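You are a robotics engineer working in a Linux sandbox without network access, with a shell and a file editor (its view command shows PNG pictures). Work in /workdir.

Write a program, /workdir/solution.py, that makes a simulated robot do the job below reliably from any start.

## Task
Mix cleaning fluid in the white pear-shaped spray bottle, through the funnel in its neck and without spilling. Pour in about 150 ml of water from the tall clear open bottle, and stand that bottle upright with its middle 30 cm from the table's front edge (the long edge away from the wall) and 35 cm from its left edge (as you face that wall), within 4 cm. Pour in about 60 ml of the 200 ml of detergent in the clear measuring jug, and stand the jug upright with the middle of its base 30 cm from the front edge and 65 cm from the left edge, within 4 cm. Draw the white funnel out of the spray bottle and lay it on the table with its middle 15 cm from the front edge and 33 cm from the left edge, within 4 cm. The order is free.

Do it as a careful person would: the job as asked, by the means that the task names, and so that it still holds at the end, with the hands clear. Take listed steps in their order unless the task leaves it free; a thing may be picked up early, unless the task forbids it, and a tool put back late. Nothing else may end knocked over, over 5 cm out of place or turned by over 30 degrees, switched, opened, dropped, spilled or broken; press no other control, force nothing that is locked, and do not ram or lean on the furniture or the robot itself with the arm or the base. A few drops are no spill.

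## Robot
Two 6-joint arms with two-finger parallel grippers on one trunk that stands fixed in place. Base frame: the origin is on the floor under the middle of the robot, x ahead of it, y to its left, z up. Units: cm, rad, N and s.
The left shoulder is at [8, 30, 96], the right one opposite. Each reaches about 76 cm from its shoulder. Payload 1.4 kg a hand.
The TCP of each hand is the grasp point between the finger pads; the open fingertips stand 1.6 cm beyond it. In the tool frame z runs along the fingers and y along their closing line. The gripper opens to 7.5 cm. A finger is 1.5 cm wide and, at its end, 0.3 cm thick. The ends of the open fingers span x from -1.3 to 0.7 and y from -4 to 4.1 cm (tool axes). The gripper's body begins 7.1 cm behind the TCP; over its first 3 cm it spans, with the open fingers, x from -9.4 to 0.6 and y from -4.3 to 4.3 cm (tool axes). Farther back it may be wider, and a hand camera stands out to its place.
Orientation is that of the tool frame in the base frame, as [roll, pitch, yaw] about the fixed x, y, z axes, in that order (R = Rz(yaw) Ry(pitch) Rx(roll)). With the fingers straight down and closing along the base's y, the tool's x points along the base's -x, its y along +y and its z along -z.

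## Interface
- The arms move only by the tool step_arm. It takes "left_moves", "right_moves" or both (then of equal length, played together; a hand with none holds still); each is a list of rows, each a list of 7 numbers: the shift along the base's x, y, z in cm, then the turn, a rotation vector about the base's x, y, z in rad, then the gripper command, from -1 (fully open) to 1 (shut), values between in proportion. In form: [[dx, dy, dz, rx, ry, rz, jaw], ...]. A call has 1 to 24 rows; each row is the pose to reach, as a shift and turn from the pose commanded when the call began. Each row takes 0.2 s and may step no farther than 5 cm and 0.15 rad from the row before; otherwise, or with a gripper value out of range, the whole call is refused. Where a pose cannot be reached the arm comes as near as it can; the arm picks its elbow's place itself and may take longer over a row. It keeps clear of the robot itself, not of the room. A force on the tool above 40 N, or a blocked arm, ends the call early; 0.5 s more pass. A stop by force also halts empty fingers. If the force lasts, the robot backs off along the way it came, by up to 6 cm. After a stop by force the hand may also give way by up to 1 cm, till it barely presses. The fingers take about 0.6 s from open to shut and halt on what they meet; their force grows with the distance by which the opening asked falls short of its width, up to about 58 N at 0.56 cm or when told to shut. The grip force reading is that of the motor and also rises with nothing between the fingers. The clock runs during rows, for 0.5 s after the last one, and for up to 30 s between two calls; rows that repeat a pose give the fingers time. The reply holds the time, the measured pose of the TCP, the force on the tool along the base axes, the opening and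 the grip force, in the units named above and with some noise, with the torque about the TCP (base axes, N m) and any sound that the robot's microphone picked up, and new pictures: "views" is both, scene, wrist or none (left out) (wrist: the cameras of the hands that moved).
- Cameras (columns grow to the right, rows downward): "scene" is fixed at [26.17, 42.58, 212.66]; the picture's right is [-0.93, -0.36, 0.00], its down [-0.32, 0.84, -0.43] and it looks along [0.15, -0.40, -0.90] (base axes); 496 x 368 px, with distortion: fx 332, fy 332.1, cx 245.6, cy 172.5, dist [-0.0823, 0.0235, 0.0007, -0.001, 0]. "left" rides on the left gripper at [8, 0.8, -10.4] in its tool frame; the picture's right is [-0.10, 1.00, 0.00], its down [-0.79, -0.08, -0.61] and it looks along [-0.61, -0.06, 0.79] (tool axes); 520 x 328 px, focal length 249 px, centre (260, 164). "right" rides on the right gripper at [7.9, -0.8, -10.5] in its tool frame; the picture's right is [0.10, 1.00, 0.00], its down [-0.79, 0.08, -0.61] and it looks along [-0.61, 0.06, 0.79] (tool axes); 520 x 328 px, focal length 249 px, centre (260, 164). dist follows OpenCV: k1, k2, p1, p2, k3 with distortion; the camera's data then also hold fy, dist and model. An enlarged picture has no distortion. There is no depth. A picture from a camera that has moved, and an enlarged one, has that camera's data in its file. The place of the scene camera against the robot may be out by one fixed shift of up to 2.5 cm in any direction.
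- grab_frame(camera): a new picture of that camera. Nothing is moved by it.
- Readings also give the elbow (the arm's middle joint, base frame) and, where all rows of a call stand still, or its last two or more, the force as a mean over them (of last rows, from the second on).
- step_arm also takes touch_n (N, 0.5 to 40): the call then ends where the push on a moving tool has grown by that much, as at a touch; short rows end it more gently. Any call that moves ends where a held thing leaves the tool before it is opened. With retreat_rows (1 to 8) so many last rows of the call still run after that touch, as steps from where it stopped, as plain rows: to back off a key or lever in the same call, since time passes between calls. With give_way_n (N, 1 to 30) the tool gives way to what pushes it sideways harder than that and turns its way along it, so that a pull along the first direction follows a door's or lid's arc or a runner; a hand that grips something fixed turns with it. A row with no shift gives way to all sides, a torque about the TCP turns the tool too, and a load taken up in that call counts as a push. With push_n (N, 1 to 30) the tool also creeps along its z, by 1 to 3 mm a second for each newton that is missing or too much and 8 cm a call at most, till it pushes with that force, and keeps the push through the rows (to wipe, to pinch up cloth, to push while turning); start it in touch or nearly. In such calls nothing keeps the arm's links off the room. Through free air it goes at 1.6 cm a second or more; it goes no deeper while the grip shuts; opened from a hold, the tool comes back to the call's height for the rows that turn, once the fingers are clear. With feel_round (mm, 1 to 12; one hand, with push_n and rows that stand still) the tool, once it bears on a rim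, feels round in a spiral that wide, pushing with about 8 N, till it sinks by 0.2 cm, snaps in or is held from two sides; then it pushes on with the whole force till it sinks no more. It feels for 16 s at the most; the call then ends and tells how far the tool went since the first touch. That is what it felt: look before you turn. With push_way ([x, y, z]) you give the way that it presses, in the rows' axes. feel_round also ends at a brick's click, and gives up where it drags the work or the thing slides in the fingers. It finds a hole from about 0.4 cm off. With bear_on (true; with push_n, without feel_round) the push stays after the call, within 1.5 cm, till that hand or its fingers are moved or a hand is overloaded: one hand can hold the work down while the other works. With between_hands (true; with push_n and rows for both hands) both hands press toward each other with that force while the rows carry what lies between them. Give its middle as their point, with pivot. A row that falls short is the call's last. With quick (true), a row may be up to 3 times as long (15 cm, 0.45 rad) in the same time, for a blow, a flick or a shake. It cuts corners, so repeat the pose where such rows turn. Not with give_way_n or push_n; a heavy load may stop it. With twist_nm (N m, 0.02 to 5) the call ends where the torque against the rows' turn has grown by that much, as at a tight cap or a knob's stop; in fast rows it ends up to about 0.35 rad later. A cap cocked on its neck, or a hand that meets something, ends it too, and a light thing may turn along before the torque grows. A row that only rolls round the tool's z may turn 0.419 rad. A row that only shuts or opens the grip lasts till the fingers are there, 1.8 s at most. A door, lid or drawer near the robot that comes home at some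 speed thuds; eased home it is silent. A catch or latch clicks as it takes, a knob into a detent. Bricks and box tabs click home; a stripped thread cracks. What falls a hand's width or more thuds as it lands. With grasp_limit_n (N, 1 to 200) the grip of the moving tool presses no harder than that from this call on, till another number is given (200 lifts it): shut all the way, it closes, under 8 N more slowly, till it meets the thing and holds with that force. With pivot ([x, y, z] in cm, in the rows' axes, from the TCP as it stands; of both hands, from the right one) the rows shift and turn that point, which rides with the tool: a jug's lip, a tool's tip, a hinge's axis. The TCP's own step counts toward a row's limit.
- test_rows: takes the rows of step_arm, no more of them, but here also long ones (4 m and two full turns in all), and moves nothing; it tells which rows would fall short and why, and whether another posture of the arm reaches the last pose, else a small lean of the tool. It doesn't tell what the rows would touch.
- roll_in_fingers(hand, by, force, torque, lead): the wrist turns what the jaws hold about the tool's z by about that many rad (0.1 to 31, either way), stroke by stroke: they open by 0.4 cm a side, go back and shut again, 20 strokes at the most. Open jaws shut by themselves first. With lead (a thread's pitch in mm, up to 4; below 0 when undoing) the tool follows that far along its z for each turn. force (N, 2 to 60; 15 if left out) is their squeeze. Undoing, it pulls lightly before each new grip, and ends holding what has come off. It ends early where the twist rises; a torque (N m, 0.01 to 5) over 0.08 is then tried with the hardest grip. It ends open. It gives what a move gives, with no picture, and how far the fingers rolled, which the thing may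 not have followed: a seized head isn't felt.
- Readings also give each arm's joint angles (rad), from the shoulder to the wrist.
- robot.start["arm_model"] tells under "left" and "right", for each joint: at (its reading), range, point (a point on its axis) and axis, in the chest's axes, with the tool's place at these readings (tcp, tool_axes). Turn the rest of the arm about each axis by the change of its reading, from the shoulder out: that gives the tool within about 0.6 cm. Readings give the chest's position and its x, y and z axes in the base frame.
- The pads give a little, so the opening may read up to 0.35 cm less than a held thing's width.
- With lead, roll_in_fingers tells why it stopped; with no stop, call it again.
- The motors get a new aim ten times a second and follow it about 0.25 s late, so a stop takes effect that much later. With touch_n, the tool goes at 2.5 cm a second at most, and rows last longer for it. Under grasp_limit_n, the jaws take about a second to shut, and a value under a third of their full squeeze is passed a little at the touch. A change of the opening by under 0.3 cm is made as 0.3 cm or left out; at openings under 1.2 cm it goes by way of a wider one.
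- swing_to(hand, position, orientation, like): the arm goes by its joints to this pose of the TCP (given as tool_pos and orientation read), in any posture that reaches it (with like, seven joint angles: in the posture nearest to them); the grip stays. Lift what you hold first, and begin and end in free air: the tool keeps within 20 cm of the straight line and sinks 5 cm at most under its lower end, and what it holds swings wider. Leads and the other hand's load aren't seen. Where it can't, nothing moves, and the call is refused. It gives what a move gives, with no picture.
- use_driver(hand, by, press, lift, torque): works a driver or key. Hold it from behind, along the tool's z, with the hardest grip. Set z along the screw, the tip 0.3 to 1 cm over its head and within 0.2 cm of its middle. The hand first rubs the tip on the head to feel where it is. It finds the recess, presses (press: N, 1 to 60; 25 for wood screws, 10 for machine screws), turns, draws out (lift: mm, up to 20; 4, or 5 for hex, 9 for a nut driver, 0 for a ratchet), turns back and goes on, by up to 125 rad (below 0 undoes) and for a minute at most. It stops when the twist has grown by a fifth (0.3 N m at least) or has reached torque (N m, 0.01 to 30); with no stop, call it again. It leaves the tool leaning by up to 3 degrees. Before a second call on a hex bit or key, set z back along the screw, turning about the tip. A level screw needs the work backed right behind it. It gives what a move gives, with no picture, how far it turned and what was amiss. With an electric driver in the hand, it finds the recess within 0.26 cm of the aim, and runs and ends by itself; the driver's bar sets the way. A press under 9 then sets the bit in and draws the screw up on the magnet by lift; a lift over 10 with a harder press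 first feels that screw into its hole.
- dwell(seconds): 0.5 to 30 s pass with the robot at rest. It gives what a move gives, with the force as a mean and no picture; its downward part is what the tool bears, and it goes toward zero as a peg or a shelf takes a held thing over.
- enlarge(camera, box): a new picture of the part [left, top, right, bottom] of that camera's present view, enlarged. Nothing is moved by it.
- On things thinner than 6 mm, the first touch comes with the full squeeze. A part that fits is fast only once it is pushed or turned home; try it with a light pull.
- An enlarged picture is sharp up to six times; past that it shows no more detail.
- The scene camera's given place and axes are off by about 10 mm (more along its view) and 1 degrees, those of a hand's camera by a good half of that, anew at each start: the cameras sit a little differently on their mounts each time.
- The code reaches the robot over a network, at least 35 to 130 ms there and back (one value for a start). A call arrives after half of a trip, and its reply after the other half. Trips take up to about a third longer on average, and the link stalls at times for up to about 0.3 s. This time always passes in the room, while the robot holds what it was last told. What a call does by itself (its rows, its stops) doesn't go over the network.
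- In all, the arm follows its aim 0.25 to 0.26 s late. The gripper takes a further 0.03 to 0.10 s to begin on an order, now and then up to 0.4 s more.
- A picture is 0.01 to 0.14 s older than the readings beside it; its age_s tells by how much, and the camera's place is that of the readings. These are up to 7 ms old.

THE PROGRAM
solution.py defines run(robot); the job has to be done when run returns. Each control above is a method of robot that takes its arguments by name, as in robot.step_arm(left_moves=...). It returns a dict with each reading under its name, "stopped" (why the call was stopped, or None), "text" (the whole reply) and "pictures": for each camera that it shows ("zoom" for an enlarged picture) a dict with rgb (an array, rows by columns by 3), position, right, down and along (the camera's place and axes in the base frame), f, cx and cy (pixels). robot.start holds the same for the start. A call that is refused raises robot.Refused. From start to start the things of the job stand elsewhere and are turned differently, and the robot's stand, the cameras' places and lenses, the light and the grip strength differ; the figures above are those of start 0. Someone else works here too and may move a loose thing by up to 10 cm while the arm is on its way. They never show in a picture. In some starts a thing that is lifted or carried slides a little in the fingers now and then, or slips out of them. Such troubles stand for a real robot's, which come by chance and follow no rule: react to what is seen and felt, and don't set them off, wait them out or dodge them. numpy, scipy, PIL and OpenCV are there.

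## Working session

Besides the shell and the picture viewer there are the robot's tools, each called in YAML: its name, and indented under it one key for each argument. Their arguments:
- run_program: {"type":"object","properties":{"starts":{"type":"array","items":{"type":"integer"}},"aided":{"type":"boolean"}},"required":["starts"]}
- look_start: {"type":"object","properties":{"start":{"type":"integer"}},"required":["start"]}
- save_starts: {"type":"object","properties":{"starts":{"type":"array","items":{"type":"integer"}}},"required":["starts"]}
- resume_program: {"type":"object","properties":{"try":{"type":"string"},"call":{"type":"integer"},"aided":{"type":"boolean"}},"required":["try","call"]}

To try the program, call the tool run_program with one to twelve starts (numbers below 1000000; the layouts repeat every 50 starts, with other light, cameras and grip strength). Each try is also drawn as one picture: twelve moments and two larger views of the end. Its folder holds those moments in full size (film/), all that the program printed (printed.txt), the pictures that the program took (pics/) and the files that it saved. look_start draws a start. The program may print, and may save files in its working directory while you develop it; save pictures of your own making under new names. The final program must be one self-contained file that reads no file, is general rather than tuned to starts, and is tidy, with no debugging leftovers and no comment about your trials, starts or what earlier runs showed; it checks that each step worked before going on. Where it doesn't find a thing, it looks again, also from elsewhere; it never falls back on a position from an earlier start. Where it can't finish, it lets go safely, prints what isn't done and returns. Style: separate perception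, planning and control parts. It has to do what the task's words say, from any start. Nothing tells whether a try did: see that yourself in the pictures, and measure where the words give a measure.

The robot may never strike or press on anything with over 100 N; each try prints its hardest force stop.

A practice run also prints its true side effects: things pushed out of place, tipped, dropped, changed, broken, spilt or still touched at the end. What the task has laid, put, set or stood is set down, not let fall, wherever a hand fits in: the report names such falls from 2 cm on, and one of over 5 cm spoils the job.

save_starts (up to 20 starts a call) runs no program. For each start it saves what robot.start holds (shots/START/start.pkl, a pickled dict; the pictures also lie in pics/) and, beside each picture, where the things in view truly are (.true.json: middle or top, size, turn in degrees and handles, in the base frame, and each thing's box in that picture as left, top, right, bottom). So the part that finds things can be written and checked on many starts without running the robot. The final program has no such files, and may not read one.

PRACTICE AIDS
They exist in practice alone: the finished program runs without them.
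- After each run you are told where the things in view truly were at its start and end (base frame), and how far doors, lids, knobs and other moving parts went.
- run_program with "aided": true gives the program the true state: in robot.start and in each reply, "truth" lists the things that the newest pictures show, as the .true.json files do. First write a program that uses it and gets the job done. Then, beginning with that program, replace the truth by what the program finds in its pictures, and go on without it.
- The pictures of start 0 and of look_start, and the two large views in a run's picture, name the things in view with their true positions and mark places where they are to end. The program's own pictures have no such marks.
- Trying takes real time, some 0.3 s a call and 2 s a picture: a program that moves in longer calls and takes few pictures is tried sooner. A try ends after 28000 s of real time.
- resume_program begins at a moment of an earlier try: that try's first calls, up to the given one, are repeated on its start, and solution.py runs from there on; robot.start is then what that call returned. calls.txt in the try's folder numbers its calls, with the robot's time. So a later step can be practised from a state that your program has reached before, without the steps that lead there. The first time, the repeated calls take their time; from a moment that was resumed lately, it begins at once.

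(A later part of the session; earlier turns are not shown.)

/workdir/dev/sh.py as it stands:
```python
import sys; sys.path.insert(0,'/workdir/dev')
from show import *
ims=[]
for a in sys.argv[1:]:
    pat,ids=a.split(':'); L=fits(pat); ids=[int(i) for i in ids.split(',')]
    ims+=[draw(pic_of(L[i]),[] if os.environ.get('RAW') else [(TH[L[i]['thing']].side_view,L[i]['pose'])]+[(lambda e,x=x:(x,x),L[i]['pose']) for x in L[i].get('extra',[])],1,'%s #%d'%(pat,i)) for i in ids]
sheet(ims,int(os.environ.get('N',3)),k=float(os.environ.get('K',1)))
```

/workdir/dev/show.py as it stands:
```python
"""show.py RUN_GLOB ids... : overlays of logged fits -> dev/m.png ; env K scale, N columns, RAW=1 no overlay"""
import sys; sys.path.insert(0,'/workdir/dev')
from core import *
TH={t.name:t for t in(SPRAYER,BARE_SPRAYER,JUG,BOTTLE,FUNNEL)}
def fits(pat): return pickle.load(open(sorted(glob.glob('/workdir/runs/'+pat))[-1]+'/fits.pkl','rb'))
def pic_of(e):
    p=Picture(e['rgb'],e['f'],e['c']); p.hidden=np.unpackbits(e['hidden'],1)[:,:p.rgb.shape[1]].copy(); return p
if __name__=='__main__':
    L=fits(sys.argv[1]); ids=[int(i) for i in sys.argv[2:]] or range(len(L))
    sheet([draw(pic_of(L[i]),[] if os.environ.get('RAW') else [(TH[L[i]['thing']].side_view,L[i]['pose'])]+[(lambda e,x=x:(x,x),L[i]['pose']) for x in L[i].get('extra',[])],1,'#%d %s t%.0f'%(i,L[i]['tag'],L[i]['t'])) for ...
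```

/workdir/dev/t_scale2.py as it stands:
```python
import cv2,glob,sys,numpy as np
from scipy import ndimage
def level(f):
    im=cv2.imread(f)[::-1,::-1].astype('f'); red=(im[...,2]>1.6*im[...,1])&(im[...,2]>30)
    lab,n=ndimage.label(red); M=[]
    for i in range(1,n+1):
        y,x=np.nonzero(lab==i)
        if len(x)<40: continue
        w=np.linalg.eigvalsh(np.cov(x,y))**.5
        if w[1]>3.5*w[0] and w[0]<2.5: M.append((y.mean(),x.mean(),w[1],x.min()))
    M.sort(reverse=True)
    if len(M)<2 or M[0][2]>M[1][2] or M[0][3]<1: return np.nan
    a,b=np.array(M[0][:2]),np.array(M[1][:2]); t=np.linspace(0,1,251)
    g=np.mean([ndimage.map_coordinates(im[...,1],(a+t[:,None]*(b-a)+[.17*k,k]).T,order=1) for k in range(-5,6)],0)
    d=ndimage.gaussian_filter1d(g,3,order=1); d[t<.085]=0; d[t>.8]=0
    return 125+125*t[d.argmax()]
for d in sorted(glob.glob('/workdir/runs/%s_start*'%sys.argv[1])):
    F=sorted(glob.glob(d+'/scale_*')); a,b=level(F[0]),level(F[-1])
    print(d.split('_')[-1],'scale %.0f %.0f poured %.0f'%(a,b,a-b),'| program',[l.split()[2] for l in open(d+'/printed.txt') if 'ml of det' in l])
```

run_program:
  starts: [169,181,35,166,120,123,124,219,231,185]
  aided: true

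```text
start 169: the program ran to its end; ended at 158 s after 138 calls; force stops 0; side effects: none; picture: runs/044_start169/film.png
truly, at the start (base frame, cm): water bottle middle [55.0, 14.0, 103.4], turned -90.0 degrees; spray bottle middle [55.0, -0.5, 100.2], turned -91.0 degrees; brown table top [74.5, -15.0, 92.0], turned -90.0 degrees; measuring jug middle [43.1, -21.3, 99.2], turned -83.0 degrees; funnel middle [55.0, 0.4, 109.4], turned -91.0 degrees; spray head middle [65.3, -42.0, 93.5], turned to -0.0 degrees (shut 0.0, open 360.0)
truly, at the end (base frame, cm): water bottle middle [55.0, 14.0, 103.4], turned -90.0 degrees; spray bottle middle [55.0, -0.5, 100.2], turned -91.0 degrees; brown table top [74.5, -15.0, 92.0], turned -90.0 degrees; measuring jug middle [64.6, -21.3, 99.2], turned -79.0 degrees; funnel middle [55.0, 0.4, 109.4], turned -91.0 degrees; spray head middle [65.3, -42.0, 93.5], turned to -0.0 degrees (shut 0.0, open 360.0); spray head collar middle [68.1, -39.6, 93.8], turned 130.0 degrees; spray nozzle middle [67.7, -46.2, 93.0], turned to 90.0 degrees (shut 0.0, open 180.0)
truly, parts that move: spray head turns from 0 (shut) to 360 (open) degrees: -0 at the start, -0 to -0 on the way, -0 at the end; spray head trigger turns from 0 (shut) to 20 (open) degrees: -0 at the start, -0 to -0 on the way, -0 at the end; spray nozzle turns from 0 (shut) to 180 (open) degrees: 90 at the start, 90 to 90 on the way, 90 at the end
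Poured about 0 ml of water.
Poured about 57 ml of detergent.
Not done: pouring the water, putting the water bottle in its place, putting the funnel in its place.

start 181: the program ran to its end; ended at 139 s after 123 calls; force stops 0; side effects: none; picture: runs/044_start181/film.png
truly, at the start (base frame, cm): water bottle middle [50.9, 18.9, 103.4], turned 62.0 degrees; spray bottle middle [53.1, -2.1, 100.2], turned 97.0 degrees; brown table top [74.5, -15.0, 92.0], turned -90.0 degrees; measuring jug middle [55.1, -24.2, 99.2], turned -86.0 degrees; funnel middle [53.2, -3.0, 109.4], turned 97.0 degrees; spray head middle [65.3, -42.0, 93.5], turned to -0.0 degrees (shut 0.0, open 360.0)
truly, at the end (base frame, cm): water bottle middle [50.9, 18.9, 103.4], turned 62.0 degrees; spray bottle middle [53.1, -2.1, 100.2], turned 97.0 degrees; brown table top [74.5, -15.0, 92.0], turned -90.0 degrees; measuring jug middle [64.9, -21.9, 99.2], turned -74.0 degrees; funnel middle [53.2, -3.0, 109.4], turned 97.0 degrees; spray head middle [65.3, -42.0, 93.5], turned to -0.0 degrees (shut 0.0, open 360.0); spray head collar middle [68.1, -39.6, 93.8], turned 130.0 degrees; spray nozzle middle [67.7, -46.2, 93.0], turned to 90.0 degrees (shut 0.0, open 180.0)
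truly, parts that move: spray head turns from 0 (shut) to 360 (open) degrees: -0 at the start, -0 to -0 on the way, -0 at the end; spray nozzle turns from 0 (shut) to 180 (open) degrees: 90 at the start, 90 to 90 on the way, 90 at the end; spray head trigger turns from 0 (shut) to 20 (open) degrees: -0 at the start, -0 to -0 on the way, -0 at the end
Poured about 0 ml of water.
Poured about 57 ml of detergent.
Not done: pouring the water, putting the water bottle in its place, putting the funnel in its place.

start 35: the program ran to its end; ended at 178 s after 165 calls; force stops 0; side effects: none; picture: runs/044_start35/film.png
truly, at the start (base frame, cm): water bottle middle [57.2, 21.0, 103.4], turned -33.0 degrees; spray bottle middle [58.4, -1.5, 100.2], turned 176.0 degrees; brown table top [74.5, -15.0, 92.0], turned -90.0 degrees; measuring jug middle [48.3, -24.5, 99.2], turned 173.0 degrees; funnel middle [59.3, -1.6, 109.4], turned 176.0 degrees; spray head middle [65.3, -42.0, 93.5], turned to -0.0 degrees (shut 0.0, open 360.0); spray nozzle middle [67.7, -46.2, 93.0], turned to 90.0 degrees (shut 0.0, open 180.0)
truly, at the end (base frame, cm): water bottle middle [57.2, 21.0, 103.4], turned -33.0 degrees; spray bottle middle [58.4, -1.5, 100.2], turned 176.0 degrees; brown table top [74.5, -15.0, 92.0], turned -90.0 degrees; measuring jug middle [65.1, -22.3, 99.2], turned -63.0 degrees; funnel middle [59.3, -1.6, 109.4], turned 176.0 degrees; spray head middle [65.3, -42.0, 93.5], turned to -0.0 degrees (shut 0.0, open 360.0); spray head collar middle [68.1, -39.6, 93.8], turned 130.0 degrees; spray nozzle middle [67.7, -46.2, 93.0], turned to 90.0 degrees (shut 0.0, open 180.0); spray head trigger middle [69.6, -43.3, 93.4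], turned to -0.0 degrees (shut 0.0, open 20.0); dip tube middle [70.7, -37.5, 94.0], turned to -0.0 degrees (shut 0.0, open 60.0)
truly, parts that move: spray head turns from 0 (shut) to 360 (open) degrees: -0 at the start, -0 to -0 on the way, -0 at the end; spray nozzle turns from 0 (shut) to 180 (open) degrees: 90 at the start, 90 to 90 on the way, 90 at the end; spray head trigger turns from 0 (shut) to 20 (open) degrees: -0 at the start, -0 to -0 on the way, -0 at the end; dip tube turns from 0 (shut) to 60 (open) degrees: -0 at the start, -0 to -0 on the way, -0 at the end
Poured about 0 ml of water.
Poured about 67 ml of detergent.
Not done: pouring the water, putting the water bottle in its place, putting the funnel in its place.

start 166: the program ran to its end; ended at 448 s after 447 calls; force stops 0; side effects: none; picture: runs/044_start166/film.png
truly, at the start (base frame, cm): water bottle middle [51.7, 11.4, 103.4], turned 51.0 degrees; spray bottle middle [52.7, -0.5, 100.2], turned 4.0 degrees; brown table top [74.5, -15.0, 92.0], turned -90.0 degrees; measuring jug middle [57.0, -21.9, 99.2], turned -5.0 degrees; funnel middle [51.8, -0.6, 109.4], turned 4.0 degrees; spray head middle [65.3, -42.0, 93.5], turned to -0.0 degrees (shut 0.0, open 360.0)
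truly, at the end (base frame, cm): water bottle middle [51.7, 11.4, 103.4], turned 51.0 degrees; spray bottle middle [52.7, -0.5, 100.2], turned 4.0 degrees; brown table top [74.5, -15.0, 92.0], turned -90.0 degrees; measuring jug middle [65.4, -22.0, 99.2], turned -72.0 degrees; funnel middle [51.8, -0.6, 109.4], turned 4.0 degrees; spray head middle [65.3, -42.0, 93.5], turned to -0.0 degrees (shut 0.0, open 360.0); spray head collar middle [68.1, -39.6, 93.8], turned 130.0 degrees
truly, parts that move: spray head turns from 0 (shut) to 360 (open) degrees: -0 at the start, -0 to -0 on the way, -0 at the end; spray head trigger turns from 0 (shut) to 20 (open) degrees: -0 at the start, -0 to -0 on the way, -0 at the end; spray nozzle turns from 0 (shut) to 180 (open) degrees: 90 at the start, 90 to 90 on the way, 90 at the end; dip tube turns from 0 (shut) to 60 (open) degrees: 0 at the start, -0.6 to 0 on the way, -0 at the end; dip tube turns from 0 (shut) to 60 (open) degrees: -0.4 at the start, -0.4 to -0.4 on the way, -0.4 at the end; dip tube turns from 0 (shut) to 60 (open) degrees: -0.3 at the start, -0.3 to -0.3 on the way, -0.3 at the end
Trying again, as the measuring jug turned in the fingers.
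Trying again, as the right hand does not see the measuring jug.
Trying again, as the right hand does not see the measuring jug.
Trying again, as the fingers missed the measuring jug.
Trying again, as the fingers missed the measuring jug.
Trying again, as the fingers missed the measuring jug.
Trying again, as the right hand does not see the measuring jug.
Poured about 0 ml of water.
Poured about 58 ml of detergent.
Not done: pouring the water, putting the water bottle in its place, putting the funnel in its place.

start 120: the program ran to its end; ended at 191 s after 175 calls; force stops 0; side effects: none; picture: runs/044_start120/film.png
truly, at the start (base frame, cm): water bottle middle [46.1, 24.7, 103.4], turned -46.0 degrees; spray bottle middle [50.0, -2.5, 100.2], turned -180.0 degrees; brown table top [69.5, -15.0, 92.0], turned -90.0 degrees; measuring jug middle [57.0, -28.8, 99.2], turned 177.0 degrees; funnel middle [50.9, -2.5, 109.4], turned -179.0 degrees; spray head middle [60.3, -42.0, 93.5], turned to -0.0 degrees (shut 0.0, open 360.0); spray head collar middle [63.1, -39.6, 93.8], turned 130.0 degrees; spray head trigger middle [64.6, -43.3, 93.4], turned to -0.0 degrees (shut 0.0, open 20.0)
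truly, at the end (base frame, cm): water bottle middle [46.1, 24.7, 103.4], turned -46.0 degrees; spray bottle middle [50.0, -2.5, 100.2], turned -180.0 degrees; brown table top [69.5, -15.0, 92.0], turned -90.0 degrees; measuring jug middle [60.2, -21.9, 99.2], turned -78.0 degrees; funnel middle [50.9, -2.5, 109.4], turned -180.0 degrees; spray head middle [60.3, -42.0, 93.5], turned to -0.0 degrees (shut 0.0, open 360.0); spray head collar middle [63.1, -39.6, 93.8], turned 130.0 degrees; spray nozzle middle [62.6, -46.2, 93.0], turned to 90.0 degrees (shut 0.0, open 180.0); spray head trigger middle [64.6, -43.3, 93.4], turned to -0.0 degrees (shut 0.0, open 20.0)
truly, parts that move: spray head turns from 0 (shut) to 360 (open) degrees: -0 at the start, -0 to -0 on the way, -0 at the end; spray head trigger turns from 0 (shut) to 20 (open) degrees: -0 at the start, -0 to -0 on the way, -0 at the end; spray nozzle turns from 0 (shut) to 180 (open) degrees: 90 at the start, 90 to 90 on the way, 90 at the end; dip tube turns from 0 (shut) to 60 (open) degrees: -0.5 at the start, -0.5 to -0.5 on the way, -0.5 at the end; dip tube turns from 0 (shut) to 60 (open) degrees: -0 at the start, -0 to -0 on the way, -0 at the end; dip tube turns from 0 (shut) to 60 (open) degrees: -0.3 at the start, -0.3 to -0.3 on the way, -0.3 at the end; dip tube turns from 0 (shut) to 60 (open) degrees: -0.5 at the start, -0.5 to -0.5 on the way, -0.5 at the end; dip tube turns from 0 (shut) to 60 (open) degrees: -0 at the start, -0 to -0 on the way, -0 at the end
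Poured about 0 ml of water.
Poured about 57 ml of detergent.
Not done: pouring the water, putting the water bottle in its place, putting the funnel in its place.

start 123: the program ran to its end; ended at 202 s after 185 calls; force stops 0; side effects: none; picture: runs/044_start123/film.png
truly, at the start (base frame, cm): water bottle middle [53.7, 17.1, 103.4], turned -113.0 degrees; spray bottle middle [55.0, -4.0, 100.2], turned -90.0 degrees; brown table top [74.5, -15.0, 92.0], turned -90.0 degrees; measuring jug middle [48.5, -28.0, 99.2], turned -9.0 degrees; funnel middle [55.0, -3.1, 109.4], turned -90.0 degrees; spray head middle [65.3, -42.0, 93.5], turned to -0.0 degrees (shut 0.0, open 360.0)
truly, at the end (base frame, cm): water bottle middle [53.7, 17.1, 103.4], turned -113.0 degrees; spray bottle middle [55.0, -4.0, 100.2], turned -90.0 degrees; brown table top [74.5, -15.0, 92.0], turned -90.0 degrees; measuring jug middle [65.3, -21.7, 99.2], turned -38.0 degrees; funnel middle [55.0, -3.1, 109.4], turned -90.0 degrees; spray head middle [65.3, -42.0, 93.5], turned to -0.0 degrees (shut 0.0, open 360.0); spray head collar middle [68.1, -39.6, 93.8], turned 130.0 degrees
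truly, parts that move: spray head turns from 0 (shut) to 360 (open) degrees: -0 at the start, -0 to -0 on the way, -0 at the end; spray nozzle turns from 0 (shut) to 180 (open) degrees: 90 at the start, 90 to 90 on the way, 90 at the end; spray head trigger turns from 0 (shut) to 20 (open) degrees: -0 at the start, -0 to -0 on the way, -0 at the end; dip tube turns from 0 (shut) to 60 (open) degrees: -0 at the start, -0 to -0 on the way, -0 at the end
Trying again, as the measuring jug slipped in the right hand.
Poured about 0 ml of water.
Poured about 63 ml of detergent.
Not done: pouring the water, putting the water bottle in its place, putting the funnel in its place.

start 124: the program ran to its end; ended at 143 s after 141 calls; force stops 0; side effects: none; picture: runs/044_start124/film.png
truly, at the start (base frame, cm): water bottle middle [54.2, 19.2, 103.4], turned -54.0 degrees; spray bottle middle [52.6, -2.1, 100.2], turned 172.0 degrees; brown table top [74.5, -15.0, 92.0], turned -90.0 degrees; measuring jug middle [57.8, -27.8, 99.2], turned -98.0 degrees; funnel middle [53.5, -2.2, 109.4], turned 173.0 degrees; spray head middle [65.3, -42.0, 93.5], turned to -0.0 degrees (shut 0.0, open 360.0)
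truly, at the end (base frame, cm): water bottle middle [54.2, 19.2, 103.4], turned -54.0 degrees; spray bottle middle [52.6, -2.1, 100.2], turned 173.0 degrees; brown table top [74.5, -15.0, 92.0], turned -90.0 degrees; measuring jug middle [64.8, -21.7, 99.2], turned -75.0 degrees; funnel middle [53.5, -2.2, 109.4], turned 172.0 degrees; spray head middle [65.3, -42.0, 93.5], turned to -0.0 degrees (shut 0.0, open 360.0); spray head collar middle [68.1, -39.6, 93.8], turned 130.0 degrees
truly, parts that move: spray head turns from 0 (shut) to 360 (open) degrees: -0 at the start, -0 to -0 on the way, -0 at the end; spray nozzle turns from 0 (shut) to 180 (open) degrees: 90 at the start, 90 to 90 on the way, 90 at the end; spray head trigger turns from 0 (shut) to 20 (open) degrees: -0 at the start, -0 to -0 on the way, -0 at the end; dip tube turns from 0 (shut) to 60 (open) degrees: 0 at the start, 0 to 0 on the way, 0 at the end; dip tube turns from 0 (shut) to 60 (open) degrees: -0.3 at the start, -0.3 to -0.3 on the way, -0.3 at the end; dip tube turns from 0 (shut) to 60 (open) degrees: -0 at the start, -0 to -0 on the way, -0 at the end
Poured about 0 ml of water.
Poured about 60 ml of detergent.
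Not done: pouring the water, putting the water bottle in its place, putting the funnel in its place.

start 219: the program ran to its end; ended at 144 s after 131 calls; force stops 0; side effects: none; picture: runs/044_start219/film.png
truly, at the start (base frame, cm): water bottle middle [55.0, 14.0, 103.4], turned -90.0 degrees; spray bottle middle [55.0, -0.5, 100.2], turned -91.0 degrees; brown table top [74.5, -15.0, 92.0], turned -90.0 degrees; measuring jug middle [43.1, -21.3, 99.2], turned -83.0 degrees; funnel middle [55.0, 0.4, 109.4], turned -91.0 degrees; spray head middle [65.3, -42.0, 93.5], turned to -0.0 degrees (shut 0.0, open 360.0)
truly, at the end (base frame, cm): water bottle middle [55.0, 14.0, 103.4], turned -90.0 degrees; spray bottle middle [55.0, -0.5, 100.2], turned -91.0 degrees; brown table top [74.5, -15.0, 92.0], turned -90.0 degrees; measuring jug middle [64.9, -21.1, 99.2], turned -79.0 degrees; funnel middle [55.0, 0.4, 109.4], turned -91.0 degrees; spray head middle [65.3, -42.0, 93.5], turned to -0.0 degrees (shut 0.0, open 360.0); spray head collar middle [68.1, -39.6, 93.8], turned 130.0 degrees; spray nozzle middle [67.7, -46.2, 93.0], turned to 90.0 degrees (shut 0.0, open 180.0)
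truly, parts that move: spray head turns from 0 (shut) to 360 (open) degrees: -0 at the start, -0 to -0 on the way, -0 at the end; spray head trigger turns from 0 (shut) to 20 (open) degrees: -0 at the start, -0 to -0 on the way, -0 at the end; spray nozzle turns from 0 (shut) to 180 (open) degrees: 90 at the start, 90 to 90 on the way, 90 at the end
Poured about 0 ml of water.
Poured about 60 ml of detergent.
Not done: pouring the water, putting the water bottle in its place, putting the funnel in its place.

start 231: the program ran to its end; ended at 144 s after 131 calls; force stops 0; side effects: none; picture: runs/044_start231/film.png
truly, at the start (base frame, cm): water bottle middle [50.9, 18.9, 103.4], turned 62.0 degrees; spray bottle middle [53.1, -2.1, 100.2], turned 97.0 degrees; brown table top [74.5, -15.0, 92.0], turned -90.0 degrees; measuring jug middle [55.1, -24.2, 99.2], turned -86.0 degrees; funnel middle [53.2, -3.0, 109.4], turned 97.0 degrees; spray head middle [65.3, -42.0, 93.5], turned to -0.0 degrees (shut 0.0, open 360.0)
truly, at the end (base frame, cm): water bottle middle [50.9, 18.9, 103.4], turned 62.0 degrees; spray bottle middle [53.1, -2.1, 100.2], turned 97.0 degrees; brown table top [74.5, -15.0, 92.0], turned -90.0 degrees; measuring jug middle [64.7, -21.8, 99.2], turned -77.0 degrees; funnel middle [53.2, -3.0, 109.4], turned 97.0 degrees; spray head middle [65.3, -42.0, 93.5], turned to -0.0 degrees (shut 0.0, open 360.0); spray head collar middle [68.1, -39.6, 93.8], turned 130.0 degrees; spray nozzle middle [67.7, -46.2, 93.0], turned to 90.0 degrees (shut 0.0, open 180.0)
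truly, parts that move: spray head turns from 0 (shut) to 360 (open) degrees: -0 at the start, -0 to -0 on the way, -0 at the end; spray nozzle turns from 0 (shut) to 180 (open) degrees: 90 at the start, 90 to 90 on the way, 90 at the end; spray head trigger turns from 0 (shut) to 20 (open) degrees: -0 at the start, -0 to -0 on the way, -0 at the end
Poured about 0 ml of water.
Poured about 62 ml of detergent.
Not done: pouring the water, putting the water bottle in its place, putting the funnel in its place.

start 185: the program ran to its end; ended at 183 s after 175 calls; force stops 0; side effects: none; picture: runs/044_start185/film.png
truly, at the start (base frame, cm): water bottle middle [57.2, 21.0, 103.4], turned -33.0 degrees; spray bottle middle [58.4, -1.5, 100.2], turned 176.0 degrees; brown table top [74.5, -15.0, 92.0], turned -90.0 degrees; measuring jug middle [48.3, -24.5, 99.2], turned 173.0 degrees; funnel middle [59.3, -1.6, 109.4], turned 176.0 degrees; spray head middle [65.3, -42.0, 93.5], turned to -0.0 degrees (shut 0.0, open 360.0)
truly, at the end (base frame, cm): water bottle middle [57.2, 21.0, 103.4], turned -33.0 degrees; spray bottle middle [58.4, -1.5, 100.2], turned 176.0 degrees; brown table top [74.5, -15.0, 92.0], turned -90.0 degrees; measuring jug middle [65.1, -21.6, 99.2], turned -56.0 degrees; funnel middle [59.3, -1.6, 109.4], turned 176.0 degrees; spray head middle [65.3, -42.0, 93.5], turned to -0.0 degrees (shut 0.0, open 360.0); spray head collar middle [68.1, -39.6, 93.8], turned 130.0 degrees; spray nozzle middle [67.7, -46.2, 93.0], turned to 90.0 degrees (shut 0.0, open 180.0); spray head trigger middle [69.6, -43.3, 93.4], turned to -0.0 degrees (shut 0.0, open 20.0)
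truly, parts that move: spray head turns from 0 (shut) to 360 (open) degrees: -0 at the start, -0 to -0 on the way, -0 at the end; spray head trigger turns from 0 (shut) to 20 (open) degrees: -0 at the start, -0 to -0 on the way, -0 at the end; spray nozzle turns from 0 (shut) to 180 (open) degrees: 90 at the start, 90 to 90 on the way, 90 at the end
Poured about 0 ml of water.
Poured about 59 ml of detergent.
Not done: pouring the water, putting the water bottle in its place, putting the funnel in its place.
```

```bash
cd /workdir; python dev/t_scale2.py 044; grep -H TURNFIT runs/044_*/debug.txt | cut -c10-; grep -E "DOSE|watch" runs/044_start35/debug.txt; echo; cut -c1-190 runs/044_start166/debug.txt | head -120
```

```text
start120 scale nan 154 poured nan | program ['57']
start123 scale nan 154 poured nan | program ['63']
start124 scale 212 152 poured 59 | program ['60']
start166 scale 210 155 poured 56 | program ['58']
start169 scale 210 150 poured 60 | program ['57']
start181 scale nan 154 poured nan | program ['57']
start185 scale 211 151 poured 60 | program ['59']
start219 scale 208 150 poured 58 | program ['60']
start231 scale nan 149 poured nan | program ['62']
start35 scale nan 139 poured nan | program ['67']
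start123/debug.txt:109.9   TURNFIT [ 0.1  0.6 -0. ] [ 4.  -1.   1.1]
start166/debug.txt:165.6   TURNFIT [ 0.3  1.3 -0.2] [ 9.5 -1.6 -0.4]
start166/debug.txt:176.2   TURNFIT [ 0.2  1.5 -0.2] [10.  -1.4  0.7]
start166/debug.txt:188.2   TURNFIT [-0.   1.8 -0.7] [16.4 -0.6  1. ]
start181/debug.txt: 48.0   TURNFIT [0.  0.2 0.5] [-4.8  2.   2.3]
start181/debug.txt: 67.9   TURNFIT [0.  0.2 0.3] [-3.3  0.7  1.3]
start181/debug.txt: 87.7   TURNFIT [0.  0.1 0.3] [-3.1  0.4  1. ]
start181/debug.txt:100.7   TURNFIT [0.  0.1 0.3] [-3.1  0.6  1.2]
start219/debug.txt: 45.1   TURNFIT [0.1 0.3 0.7] [-6.6  3.1  1.9]
start35/debug.txt: 94.2   TURNFIT [0.  0.1 0.4] [-4.1  1.2  1.3]
 78.2 watch J #10 q0.69/0.72/0.39 in tool [ 0.2  0.  -0.4] [ 0.2  2.7 -2.3] tilt 0.6/3 err [-0.2  0.6  0.2]
 84.1 watch J #13 q0.75/0.80/0.26 in tool [-0.1  0.2  1.5] [-4.2  0.5 -4.6] tilt 44.7/48 err [-0.6  0.6  0.3]
 94.2 watch J #15 q0.80/0.80/0.78 in tool [ 0.1 -0.2  0.9] [0.2 3.6 1.4] tilt 45.4/46 err [ 0.1  0.1 -0.2]
104.3 watch J #17 q0.76/0.79/0.79 in tool [-0.  0. -0.] [-0.1  0.4 -0.2] tilt 45.7/46 err [ 0.3  0.3 -0.2]
104.3 DOSE fill 203.6 c0.98
115.5 watch J #19 q0.73/0.76/0.76 in tool [ 0.   0.1 -0. ] [-0.   0.3  0.1] tilt 45.6/46 err [ 0.3  0.3 -0.1]
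115.5 DOSE aimed 70.5 70.53026378127332 left 187.9 c0.97 poured 15.7 lag -0.6
126.4 watch J #21 q0.76/0.76/0.75 in tool [ 0.4 -0.1  0.6] [0.7 3.8 1.5] tilt 45.6/46 err [ 0.3  0.3 -0.1]
126.4 DOSE aimed 71.9 71.94248627304911 left 184.1 c0.97 poured 19.5 lag 1.9
137.7 watch J #23 q0.75/0.74/0.74 in tool [ 0.3 -0.1  0.6] [0.7 3.8 1.3] tilt 45.7/46 err [ 0.4  0.3 -0.1]
137.7 DOSE aimed 74.7 74.68933787655584 left 156.0 c0.97 poured 47.6 lag -0.0
149.7 watch J #26 q0.71/0.75/0.74 in tool [-0.   0.1 -0.1] [0.1 0.4 0.1] tilt 46.1/47 err [ 0.4  0.3 -0. ]
149.7 DOSE aimed 73.1 73.14064046082834 left 137.0 c0.96 poured 66.6 lag -1.8

  3.5 calibrate left q0.96 [-0.6 -0.4  0.5] [ 0.1 -0.2 -0. ]
  8.2 calibrate right q0.96 [-0.4 -0.   0.8] [-0.4  0.6  0. ]
  8.2   scene: S q0.83 [ 18.33 -45.14] yaw -176 
  8.2   scene: J q0.81 [ 21.2 -66.4] yaw 175 
  8.2   scene: W q0.73 [ 17.43 -33.4 ] yaw 1 
  8.2 plan handle the measuring jug right cost 4.6 [ 58.3 -28.3 105.2] az23 pitch34
 17.7 sight right J #0 q0.49/0.49/0.04 surprise 2.37 bias [ 0.4 -0.6  0.5] [-2.1 -3.5 -1.1]
 20.3 sight right J #1 q0.49/0.49/0.50 surprise 0.05 bias [ 0.4 -0.6  0.4] [-2.2 -3.7 -1. ]
 24.3 sight right J #2 q0.49/0.49/0.44 surprise 0.28 bias [ 0.5 -0.9  0.6] [-1.8 -3.6 -1. ]
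 31.7 shut right J 0.67 [ 58.4 -28.3 105. ] az24 pitch35 off [-0.1 -0.1 -0.2] [ 0.1 -0.2  0.1] trim [-0.2  0.1  0. ] [-0.4  0.3  0.2]
 34.5 drop -0.2 foot believed 95.9 true [95.7, 110.8] #3
 44.6 let go right [ 54.3 -28.1 104.8] az-31 pitch34 miss [ 0.1 -0.1  0.1] [-0.3 -0.1  0. ] trim [-0.  0.  0.] [-0.  0.  0.] [91.9, 107.0]
 45.8    sprang [0. 0. 0.] [ 0.1 -0.   0.1]
 47.6 plan handle the measuring jug right cost 1.6 [ 62.  -31.2 100.7] az29 pitch19
 52.1   scene: J q0.79 [ 22.   -66.38] yaw 119 MOVED [-0.5  0.   0. ] [0. 0. 0.] #4
 52.1 sight right J #5 q0.59/0.59/0.41 surprise 0.17 bias [ 0.1 -1.   0.6] [-0.9 -3.  -1. ]
 55.8 sight right J #6 q0.54/0.54/0.43 surprise 0.53 bias [-0.  -1.3  1. ] [-0.3 -3.7 -1.1]
 58.9 sight right J #7 q0.58/0.58/0.56 surprise 0.37 bias [-0.  -1.4  0.8] [-0.8 -3.8 -1.6]
 64.2 shut right J 0.97 [ 62.  -30.8 100.9] az33 pitch20 off [ 0.1 -0.1  0.2] [ 0.1 -0.6  0.5] trim [ 0.3  0.1 -0.3] [-0.2  0.4  0.3]
 67.0 drop 0.6 foot believed 94.1 true [93.8, 108.7] #8
 70.6   lead 4.1 [0.5 0.5 4. ] [ 2.7 -6.7  0.3] friction 1.3
 70.6 stance [104. -12.] eye [ 14.  -8. 114.]
 75.3 sight left S #9 q0.77/0.81/0.07 surprise 2.30 bias [-0.9 -1.2  1.4] [-3.6 -1.9  0.7]
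 75.3 watch J #10 q0.50/0.56/0.46 in tool [ 0.2  0.4 -1.1] [-0.6  1.1 -1.7] tilt 1.4/3 err [ 0.2  0.1 -0.1]
 80.8 watch J #12 q0.76/0.76/0.41 in tool [-0.9  0.5 -0.1] [-5.7  0.5 -3.2] tilt 44.6/46 err [ 0.8 -0.4 -0.4]
 86.5   move right [ 54.8 -16.4 128. ] az-11 pitch2 miss [ 0.7 -2.7 -1.6] [9.7 2.3 0.2] load [3.73]
 90.7 watch J #14 q0.72/0.74/0.75 in tool [-0.1 -0.2 -0.1] [-1.   0.4 -0.4] tilt 45.3/45 err [ 0.3  0.2 -0.4]
 96.0   lead 4.2 [-0.8 -0.4  4.1] [ 3.5 -7.  -0.1] friction 1.3
 97.0   lead 4.3 [-0.8 -0.4  4.2] [ 3.8 -7.1 -0.2] friction 1.3
 97.0   move right [ 54.9 -16.4 127.8] az-11 pitch1 miss [ 0.6 -2.6 -1.5] [9.5 2.  0.5] load [3.73]
101.3 watch J #16 q0.72/0.73/0.73 in tool [-0.1 -0.  -0. ] [-0.1  0.1 -0. ] tilt 45.3/45 err [ 0.1  0.2 -0.2]
101.3 GAUGE J #16 200.5 c0.97 expected 200
101.3 DOSE fill 200.5 c0.97
106.8   move right [ 54.  -13.  129.8] az-12 pitch-4 miss [ 0.5 -2.  -1.4] [10.   1.6  0.3] load [3.56]
112.1 watch J #18 q0.71/0.71/0.71 in tool [-0.1  0.  -0.1] [-0.1  0.1 -0.3] tilt 45.8/46 err [ 0.   0.1 -0.2]
112.1 GAUGE J #18 189.4 c0.97 expected 182
112.1 DOSE aimed 70.7 70.72127075912738 left 189.4 c0.97 poured 11.1 lag 0.2
117.4   move right [ 53.9 -12.5 130.1] az-11 pitch-5 miss [ 0.5 -2.1 -1.5] [9.7 1.8 0.2] load [3.45]
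122.7 watch J #20 q0.66/0.64/0.51 in tool [ 0.3  0.1 -0.3] [ 0.2 -0.9 -0.1] tilt 46.1/45 err [0.5 0.5 0.3]
122.7 GAUGE J #20 164.1 c0.98 expected 171
122.7 DOSE aimed 72.6 72.63046484199752 left 164.1 c0.98 poured 36.4 lag -1.2
127.6   move right [ 53.9 -12.6 130.1] az-11 pitch-5 miss [ 0.6 -2.1 -1.3] [9.8 1.5 0.3] load [3.22]
132.8   move right [ 55.6 -19.2 126.3] az-10 pitch5 miss [ 0.8  0.8 -1.4] [-1.6  1.2 -0.2] load [3.22]
132.8 watch J #22 q0.66/0.64/0.51 in tool [ 0.3  0.1 -0.3] [ 0.1 -0.7 -0. ] tilt 46.4/45 err [0.6 0.5 0.2]
132.8 GAUGE J #22 154.9 c0.98 expected 149
132.8 DOSE aimed 72.5 72.47237284784107 left 154.9 c0.98 poured 45.6 lag -0.0
138.9   move right [ 53.9 -12.3 130.2] az-11 pitch-5 miss [ 0.6 -2.1 -1.5] [9.5 2.2 0.4] load [3.17]
144.3 watch J #24 q0.66/0.65/0.54 in tool [ 0.3  0.1 -0.2] [ 0.1 -0.5  0. ] tilt 46.1/45 err [0.5 0.5 0.2]
144.3 GAUGE J #24 148.2 c0.98 expected 143
144.3 DOSE aimed 73.5 73.52433039574058 left 148.2 c0.98 poured 52.3 lag 0.9
149.6   move right [ 53.9 -12.3 130.2] az-11 pitch-5 miss [ 0.6 -2.2 -1.4] [9.6 1.9 0.3] load [3.16]
155.1 watch J #26 q0.67/0.64/0.52 in tool [ 0.3  0.1 -0.3] [ 0.2 -0.7  0.1] tilt 45.9/45 err [0.5 0.4 0.3]
155.1 GAUGE J #26 144.4 c0.98 expected 142
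155.1 DOSE aimed 73.9 73.87295585020073 left 144.4 c0.98 poured 56.1 lag 1.3
160.3   move right [ 53.8 -12.2 130.3] az-11 pitch-5 miss [ 0.6 -2.1 -1.3] [9.9 1.5 0.3] load [3.13]
165.6 watch J #28 q0.59/0.50/0.43 in tool [ 0.3 -0.  -0.4] [-0.1 -1.   0.5] tilt 46.1/44 err [0.8 0.6 0.2]
165.6   TURNFIT [ 0.3  1.3 -0.2] [ 9.5 -1.6 -0.4]
165.6 GAUGE J #28 157.0 c0.97 expected 139
165.6 DOSE aimed 74.3 74.30821210928643 left 157.0 c0.97 poured 43.5 lag 2.2
170.7   move right [ 53.8 -11.9 130.4] az-11 pitch-6 miss [ 0.6 -2.3 -1.4] [9.7 1.9 0.1] load [3.2]
176.2 watch J #30 q0.61/0.50/0.43 in tool [ 0.3  0.1 -0.4] [-0.  -1.1  0.3] tilt 46.0/44 err [0.8 0.5 0.3]
176.2   TURNFIT [ 0.2  1.5 -0.2] [10.  -1.4  0.7]
176.2 GAUGE J #30 151.5 c0.97 expected 146
176.2 DOSE aimed 75.5 75.45518311674219 left 151.5 c0.97 poured 49.0 lag 3.2
182.9   move right [ 53.7 -11.7 130.5] az-11 pitch-6 miss [ 0.6 -2.2 -1.5] [9.5 2.5 0.1] load [3.16]
188.2 watch J #32 q0.43/0.40/0.26 in tool [ 0.3  0.3 -0.7] [-0.8  0.5  0.2] tilt 46.4/45 err [0.7 1.  0.9]
188.2   TURNFIT [-0.   1.8 -0.7] [16.4 -0.6  1. ]
188.2 HOLD [-0.   0.4  1.2] [-17.   -0.2  -0.2] tilt 46.2/45 err [ 0.3  0.1 -0. ]
188.2 TROUBLE the measuring jug turned in the fingers
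198.5 TROUBLE there is no room to put the measuring jug down
198.5 TROUBLE there is no room to put the measuring jug down
198.5 TROUBLE there is no room to put the measuring jug down
198.5 TROUBLE there is no room to put the measuring jug down
198.5 TROUBLE there is no room to put the measuring jug down
198.5 TROUBLE there is no room to put the measuring jug down
198.5 TROUBLE there is no room to put the measuring jug down
198.5 TROUBLE there is no room to put the measuring jug down
198.5 TROUBLE there is no room to put the measuring jug down
198.5 TROUBLE there is no room to put the measuring jug down
198.5 TROUBLE there is no room to put the measuring jug down
198.5 TROUBLE there is no room to put the measuring jug down
208.8   lead 4.4 [-1.  -0.3 -4.2] [-1.2  7.  -0.4] friction 1.3
208.8   move right [ 58.3 -30.9 100.1] az12 pitch18 miss [0.7 0.1 2.2] [ 0.  -3.6  0.2] load [0.]
208.8 HOLD [-0.  -0.1  2.2] [0. 0. 0.] tilt 3.6/14 err [ 1.1  0.3 -1.4]
210.4 let go right [ 58.9 -32.3 103.2] az9 pitch13 miss [ 0.4 -0.   0.2] [ 0.2 -1.6 -0.3] trim [-0. -0. -0.] [-0.  0. -0.] [91.5, 109.2]
211.6    sprang [-0.3  0.  -0.5] [ 0.1  1.4 -0.3]
217.9   scene: J q0.78 [ 20.99 -66.98] yaw 100 MOVED [-1.  -0.6  0. ] [0. 0. 0.] #33
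217.9 plan handle the measuring jug right cost 0.0 [ 57.4 -32.9 100.7] az10 pitch19
220.8 TROUBLE the right hand does not see the measuring jug
220.8   failed fit #34 q0.35/0.35/0.67
224.3 plan handle the measuring jug right cost 3.6 [ 53.5 -29.  105.2] az-21 pitch34
228.1 TROUBLE the right hand does not see the measuring jug
228.1   failed fit #35 q0.29/0.29/0.67
231.7 plan handle the measuring jug right cost 3.6 [ 51.1 -19.9 105.2] az51 pitch34
236.6 sight right J #36 q0.41/0.41/0.37 surprise 0.92 bias [ 0.6 -0.9  0.2] [-1.5 -3.5 -1. ]
239.8 sight right J #37 q0.39/0.39/0.39 surprise 0.21 bias [ 0.5 -0.6  0.1] [-1.7 -3.6 -1. ]
244.6 sight right J #38 q0.38/0.38/0.02 surprise 0.48 bias [ 0.6 -0.9  0.5] [-1.5 -4.1 -1.1]
247.5 sight right J #39 q0.38/0.38/0.38 surprise 0.25 bias [ 0.5 -1.1  0.5] [-1.7 -4.  -1.1]
256.1 TROUBLE the fingers missed the measuring jug
256.1 shut right J 1.54 [ 51.3 -20.1 105.3] az51 pitch34 off [-0.2 -0.3  0.1] [-0.7  0.4 -0.1] trim [-0.1 -0.   0.2] [-0.2 -0.4  0.1]
256.1 let go right [ 51.3 -20.1 105.3] az51 pitch34 miss [ 0.3 -0.1  0.1] [-0.3 -0.7 -0.2] trim [-0.1 -0.   0.2] [-0.2 -0.4  0.1] None
257.3    sprang [-0.1  0.  -0.1] [-0.   0.1  0.1]
263.9 plan handle the measuring jug right cost 3.6 [ 51.2 -19.9 105.2] az52 pitch34
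268.7 sight right J #40 q0.39/0.39/0.31 surprise 0.40 bias [ 0.5 -0.8  0.1] [-2.1 -3.8 -1. ]
272.8 sight right J #41 q0.41/0.41/0.07 surprise 0.37 bias [ 0.5 -1.   0.5] [-1.8 -4.  -1.1]
279.0 TROUBLE the fingers missed the measuring jug
279.0 shut right J 1.43 [ 51.4 -20.  105.1] az51 pitch34 off [-0.1 -0.2 -0.1] [-0.1  0.2 -0.7] trim [ 0.1  0.2 -0.6] [-0.   0.5 -0.2]
279.0 let go right [ 51.4 -20.  105.1] az51 pitch34 miss [ 0.2 -0.  -0.1] [-0.2 -0.1 -0.7] trim [ 0.1  0.2 -0.6] [-0.   0.5 -0.2] None
280.4    sprang [0. 0. 0.] [-0.  -0.1 -0.1]
287.0 plan handle the measuring jug right cost 3.7 [ 51.4 -20.3 105.2] az52 pitch34
291.7 sight right J #42 q0.41/0.41/0.38 surprise 0.40 bias [ 0.5 -0.8  0.2] [-2.2 -3.8 -1. ]
295.7 sight right J #43 q0.37/0.37/0.34 surprise 0.22 bias [ 0.4 -1.1  0.3] [-1.9 -3.6 -1.1]
304.3 shut right J 1.15 [ 51.8 -20.3 105.6] az51 pitch34 off [-0.1 -0.3  0.4] [-1.2  0.8  0.2] trim [0.1 0.1 0.6] [-0.3 -1.   0.4]
306.9 drop -0.4 foot believed 95.1 true [94.4, 110.1] #44
315.3 let go right [ 51.9 -18.6 105.6] az22 pitch33 miss [ 0.2 -0.   0.2] [-0.1 -0.7  0. ] trim [0. 0. 0.] [-0. -0.  0.] [91.6, 107.4]
316.5    sprang [-0. -0. -0.] [0.2 0.  0.1]
318.3 plan handle the measuring jug right cost 0.1 [ 50.8 -32.9 100.7] az-17 pitch19
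321.4 sight right J #45 q0.42/0.42/0.09 surprise 1.12 bias [ 0.2 -0.8  0.7] [-0.2 -4.4 -0.5]
323.8 sight right J #46 q0.43/0.43/0.43 surprise 0.06 bias [ 0.1 -0.8  0.7] [-0.1 -4.5 -0.5]
327.4 sight right J #47 q0.36/0.36/0.27 surprise 0.29 bias [-0.  -0.7  1. ] [-0.8 -5.1 -0.5]
```

```bash
cd /workdir; cut -c1-170 runs/044_start166/debug.txt | sed -n '121,150p' | grep -v "move right"; N=3 python dev/sh.py 044_start166:6,34,35,39,47,20
```

```text
334.9 TROUBLE the fingers missed the measuring jug
334.9 shut right J 0.0 [ 51.3 -32.8 100.9] az-17 pitch19 off [ 0.  -0.1  0.2] [-0.3 -0.1  0.3] trim [ 0.  -0.2 -0.3] [-0.4  0.8  0.1]
334.9 let go right [ 51.3 -32.8 100.9] az-17 pitch19 miss [ 0.2 -0.   0.2] [ 0.  -0.4  0.2] trim [ 0.  -0.2 -0.3] [-0.4  0.8  0.1] None
336.1    sprang [ 0.  0. -0.] [0. 0. 0.]
341.1 plan handle the measuring jug right cost 0.1 [ 51.1 -32.8 100.7] az-17 pitch19
343.7 sight right J #48 q0.42/0.42/0.37 surprise 0.43 bias [ 0.2 -0.8  0.8] [-0.6 -4.3 -0.6]
347.2 TROUBLE the right hand does not see the measuring jug
347.2   failed fit #49 q0.36/0.36/0.60
347.2 let go right [ 46.8 -31.5 100.6] az-17 pitch19 miss [-0.1 -0.1 -0.1] [ 0.2 -0.3 -0. ] trim [-0.  -0.1 -0.5] [-0.2  0.3  0. ] None
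349.2    sprang [ 0. -0. -0.] [ 0.   0.1 -0.1]
353.4 plan handle the measuring jug right cost 3.6 [ 56.1 -29.2 105.2] az20 pitch34
357.1 sight right J #50 q0.47/0.47/0.32 surprise 0.78 bias [ 0.3 -0.7  0.5] [-1.9 -3.4 -1.9]
360.9 sight right J #51 q0.37/0.37/0.35 surprise 0.23 bias [ 0.4 -0.8  0.6] [-1.8 -3.6 -1.9]
368.5 shut right J 0.39 [ 56.3 -29.1 106. ] az22 pitch31 off [0.  0.  0.8] [-3.3 -0.7  0.2] trim [-2.   0.6 -2. ] [0.9 4.  0.2]
371.1 drop 0.2 foot believed 95.0 true [94.4, 109.5] #52
378.5 let go right [ 48.9 -29.1 106.6] az19 pitch30 miss [0.2 0.1 0.9] [ 0.3 -1.2  0. ] trim [-0.  0. -0.] [0. 0. 0.] [91.7, 107.3]
379.7    sprang [0. 0. 0.] [ 0.1 -0.1  0. ]
381.5   scene: J q0.82 [ 13.3 -67.1] yaw 92 MOVED [ 1.3  0.1 -0. ] [ 0.   0.  20.8] #53
381.5 plan handle the measuring jug right cost 3.5 [ 51.8 -28.1 105.2] az41 pitch34
384.6 sight right J #54 q0.56/0.56/0.12 surprise 1.22 bias [-0.2 -1.3  0.2] [-2.3 -2.7 -1.5]
387.8 sight right J #55 q0.57/0.57/0.57 surprise 0.20 bias [-0.  -1.4  0.2] [-1.9 -2.7 -1.4]
393.3 sight right J #56 q0.51/0.51/0.03 surprise 0.35 bias [-0.2 -1.3  0.6] [-1.9 -3.  -1.4]
400.6 shut right J 0.67 [ 51.6 -28.1 105.2] az39 pitch34 off [ 0.1  0.  -0. ] [ 0.  -0.1  0.3] trim [ 0.2  0.1 -0.1] [-0.5 -0.2  0.4]
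403.2 drop 0.0 foot believed 95.6 true [95.5, 110.2] #57
410.9 let go right [ 48.9 -29.1 105. ] az20 pitch34 miss [ 0.2 -0.1  0.1] [ 0.  -0.4  0.2] trim [ 0.  0. -0.] [-0. -0.  0.] [91.9, 106.7]
412.1    sprang [-0.  0. -0.] [-0.   0.1  0. ]
413.8 plan handle the measuring jug right cost 0.1 [ 44.5 -33.  100.7] az-15 pitch19
416.6 sight right J #58 q0.59/0.59/0.12 surprise 0.96 bias [-0.3 -0.9  0.9] [-0.9 -3.5 -0.5]
419.5 sight right J #59 q0.58/0.58/0.58 surprise 0.11 bias [-0.3 -0.8  0.9] [-0.7 -3.5 -0.5]
422.0 sight right J #60 q0.57/0.57/0.56 surprise 0.18 bias [-0.4 -0.9  0.9] [-0.  -3.6 -0.5]
```

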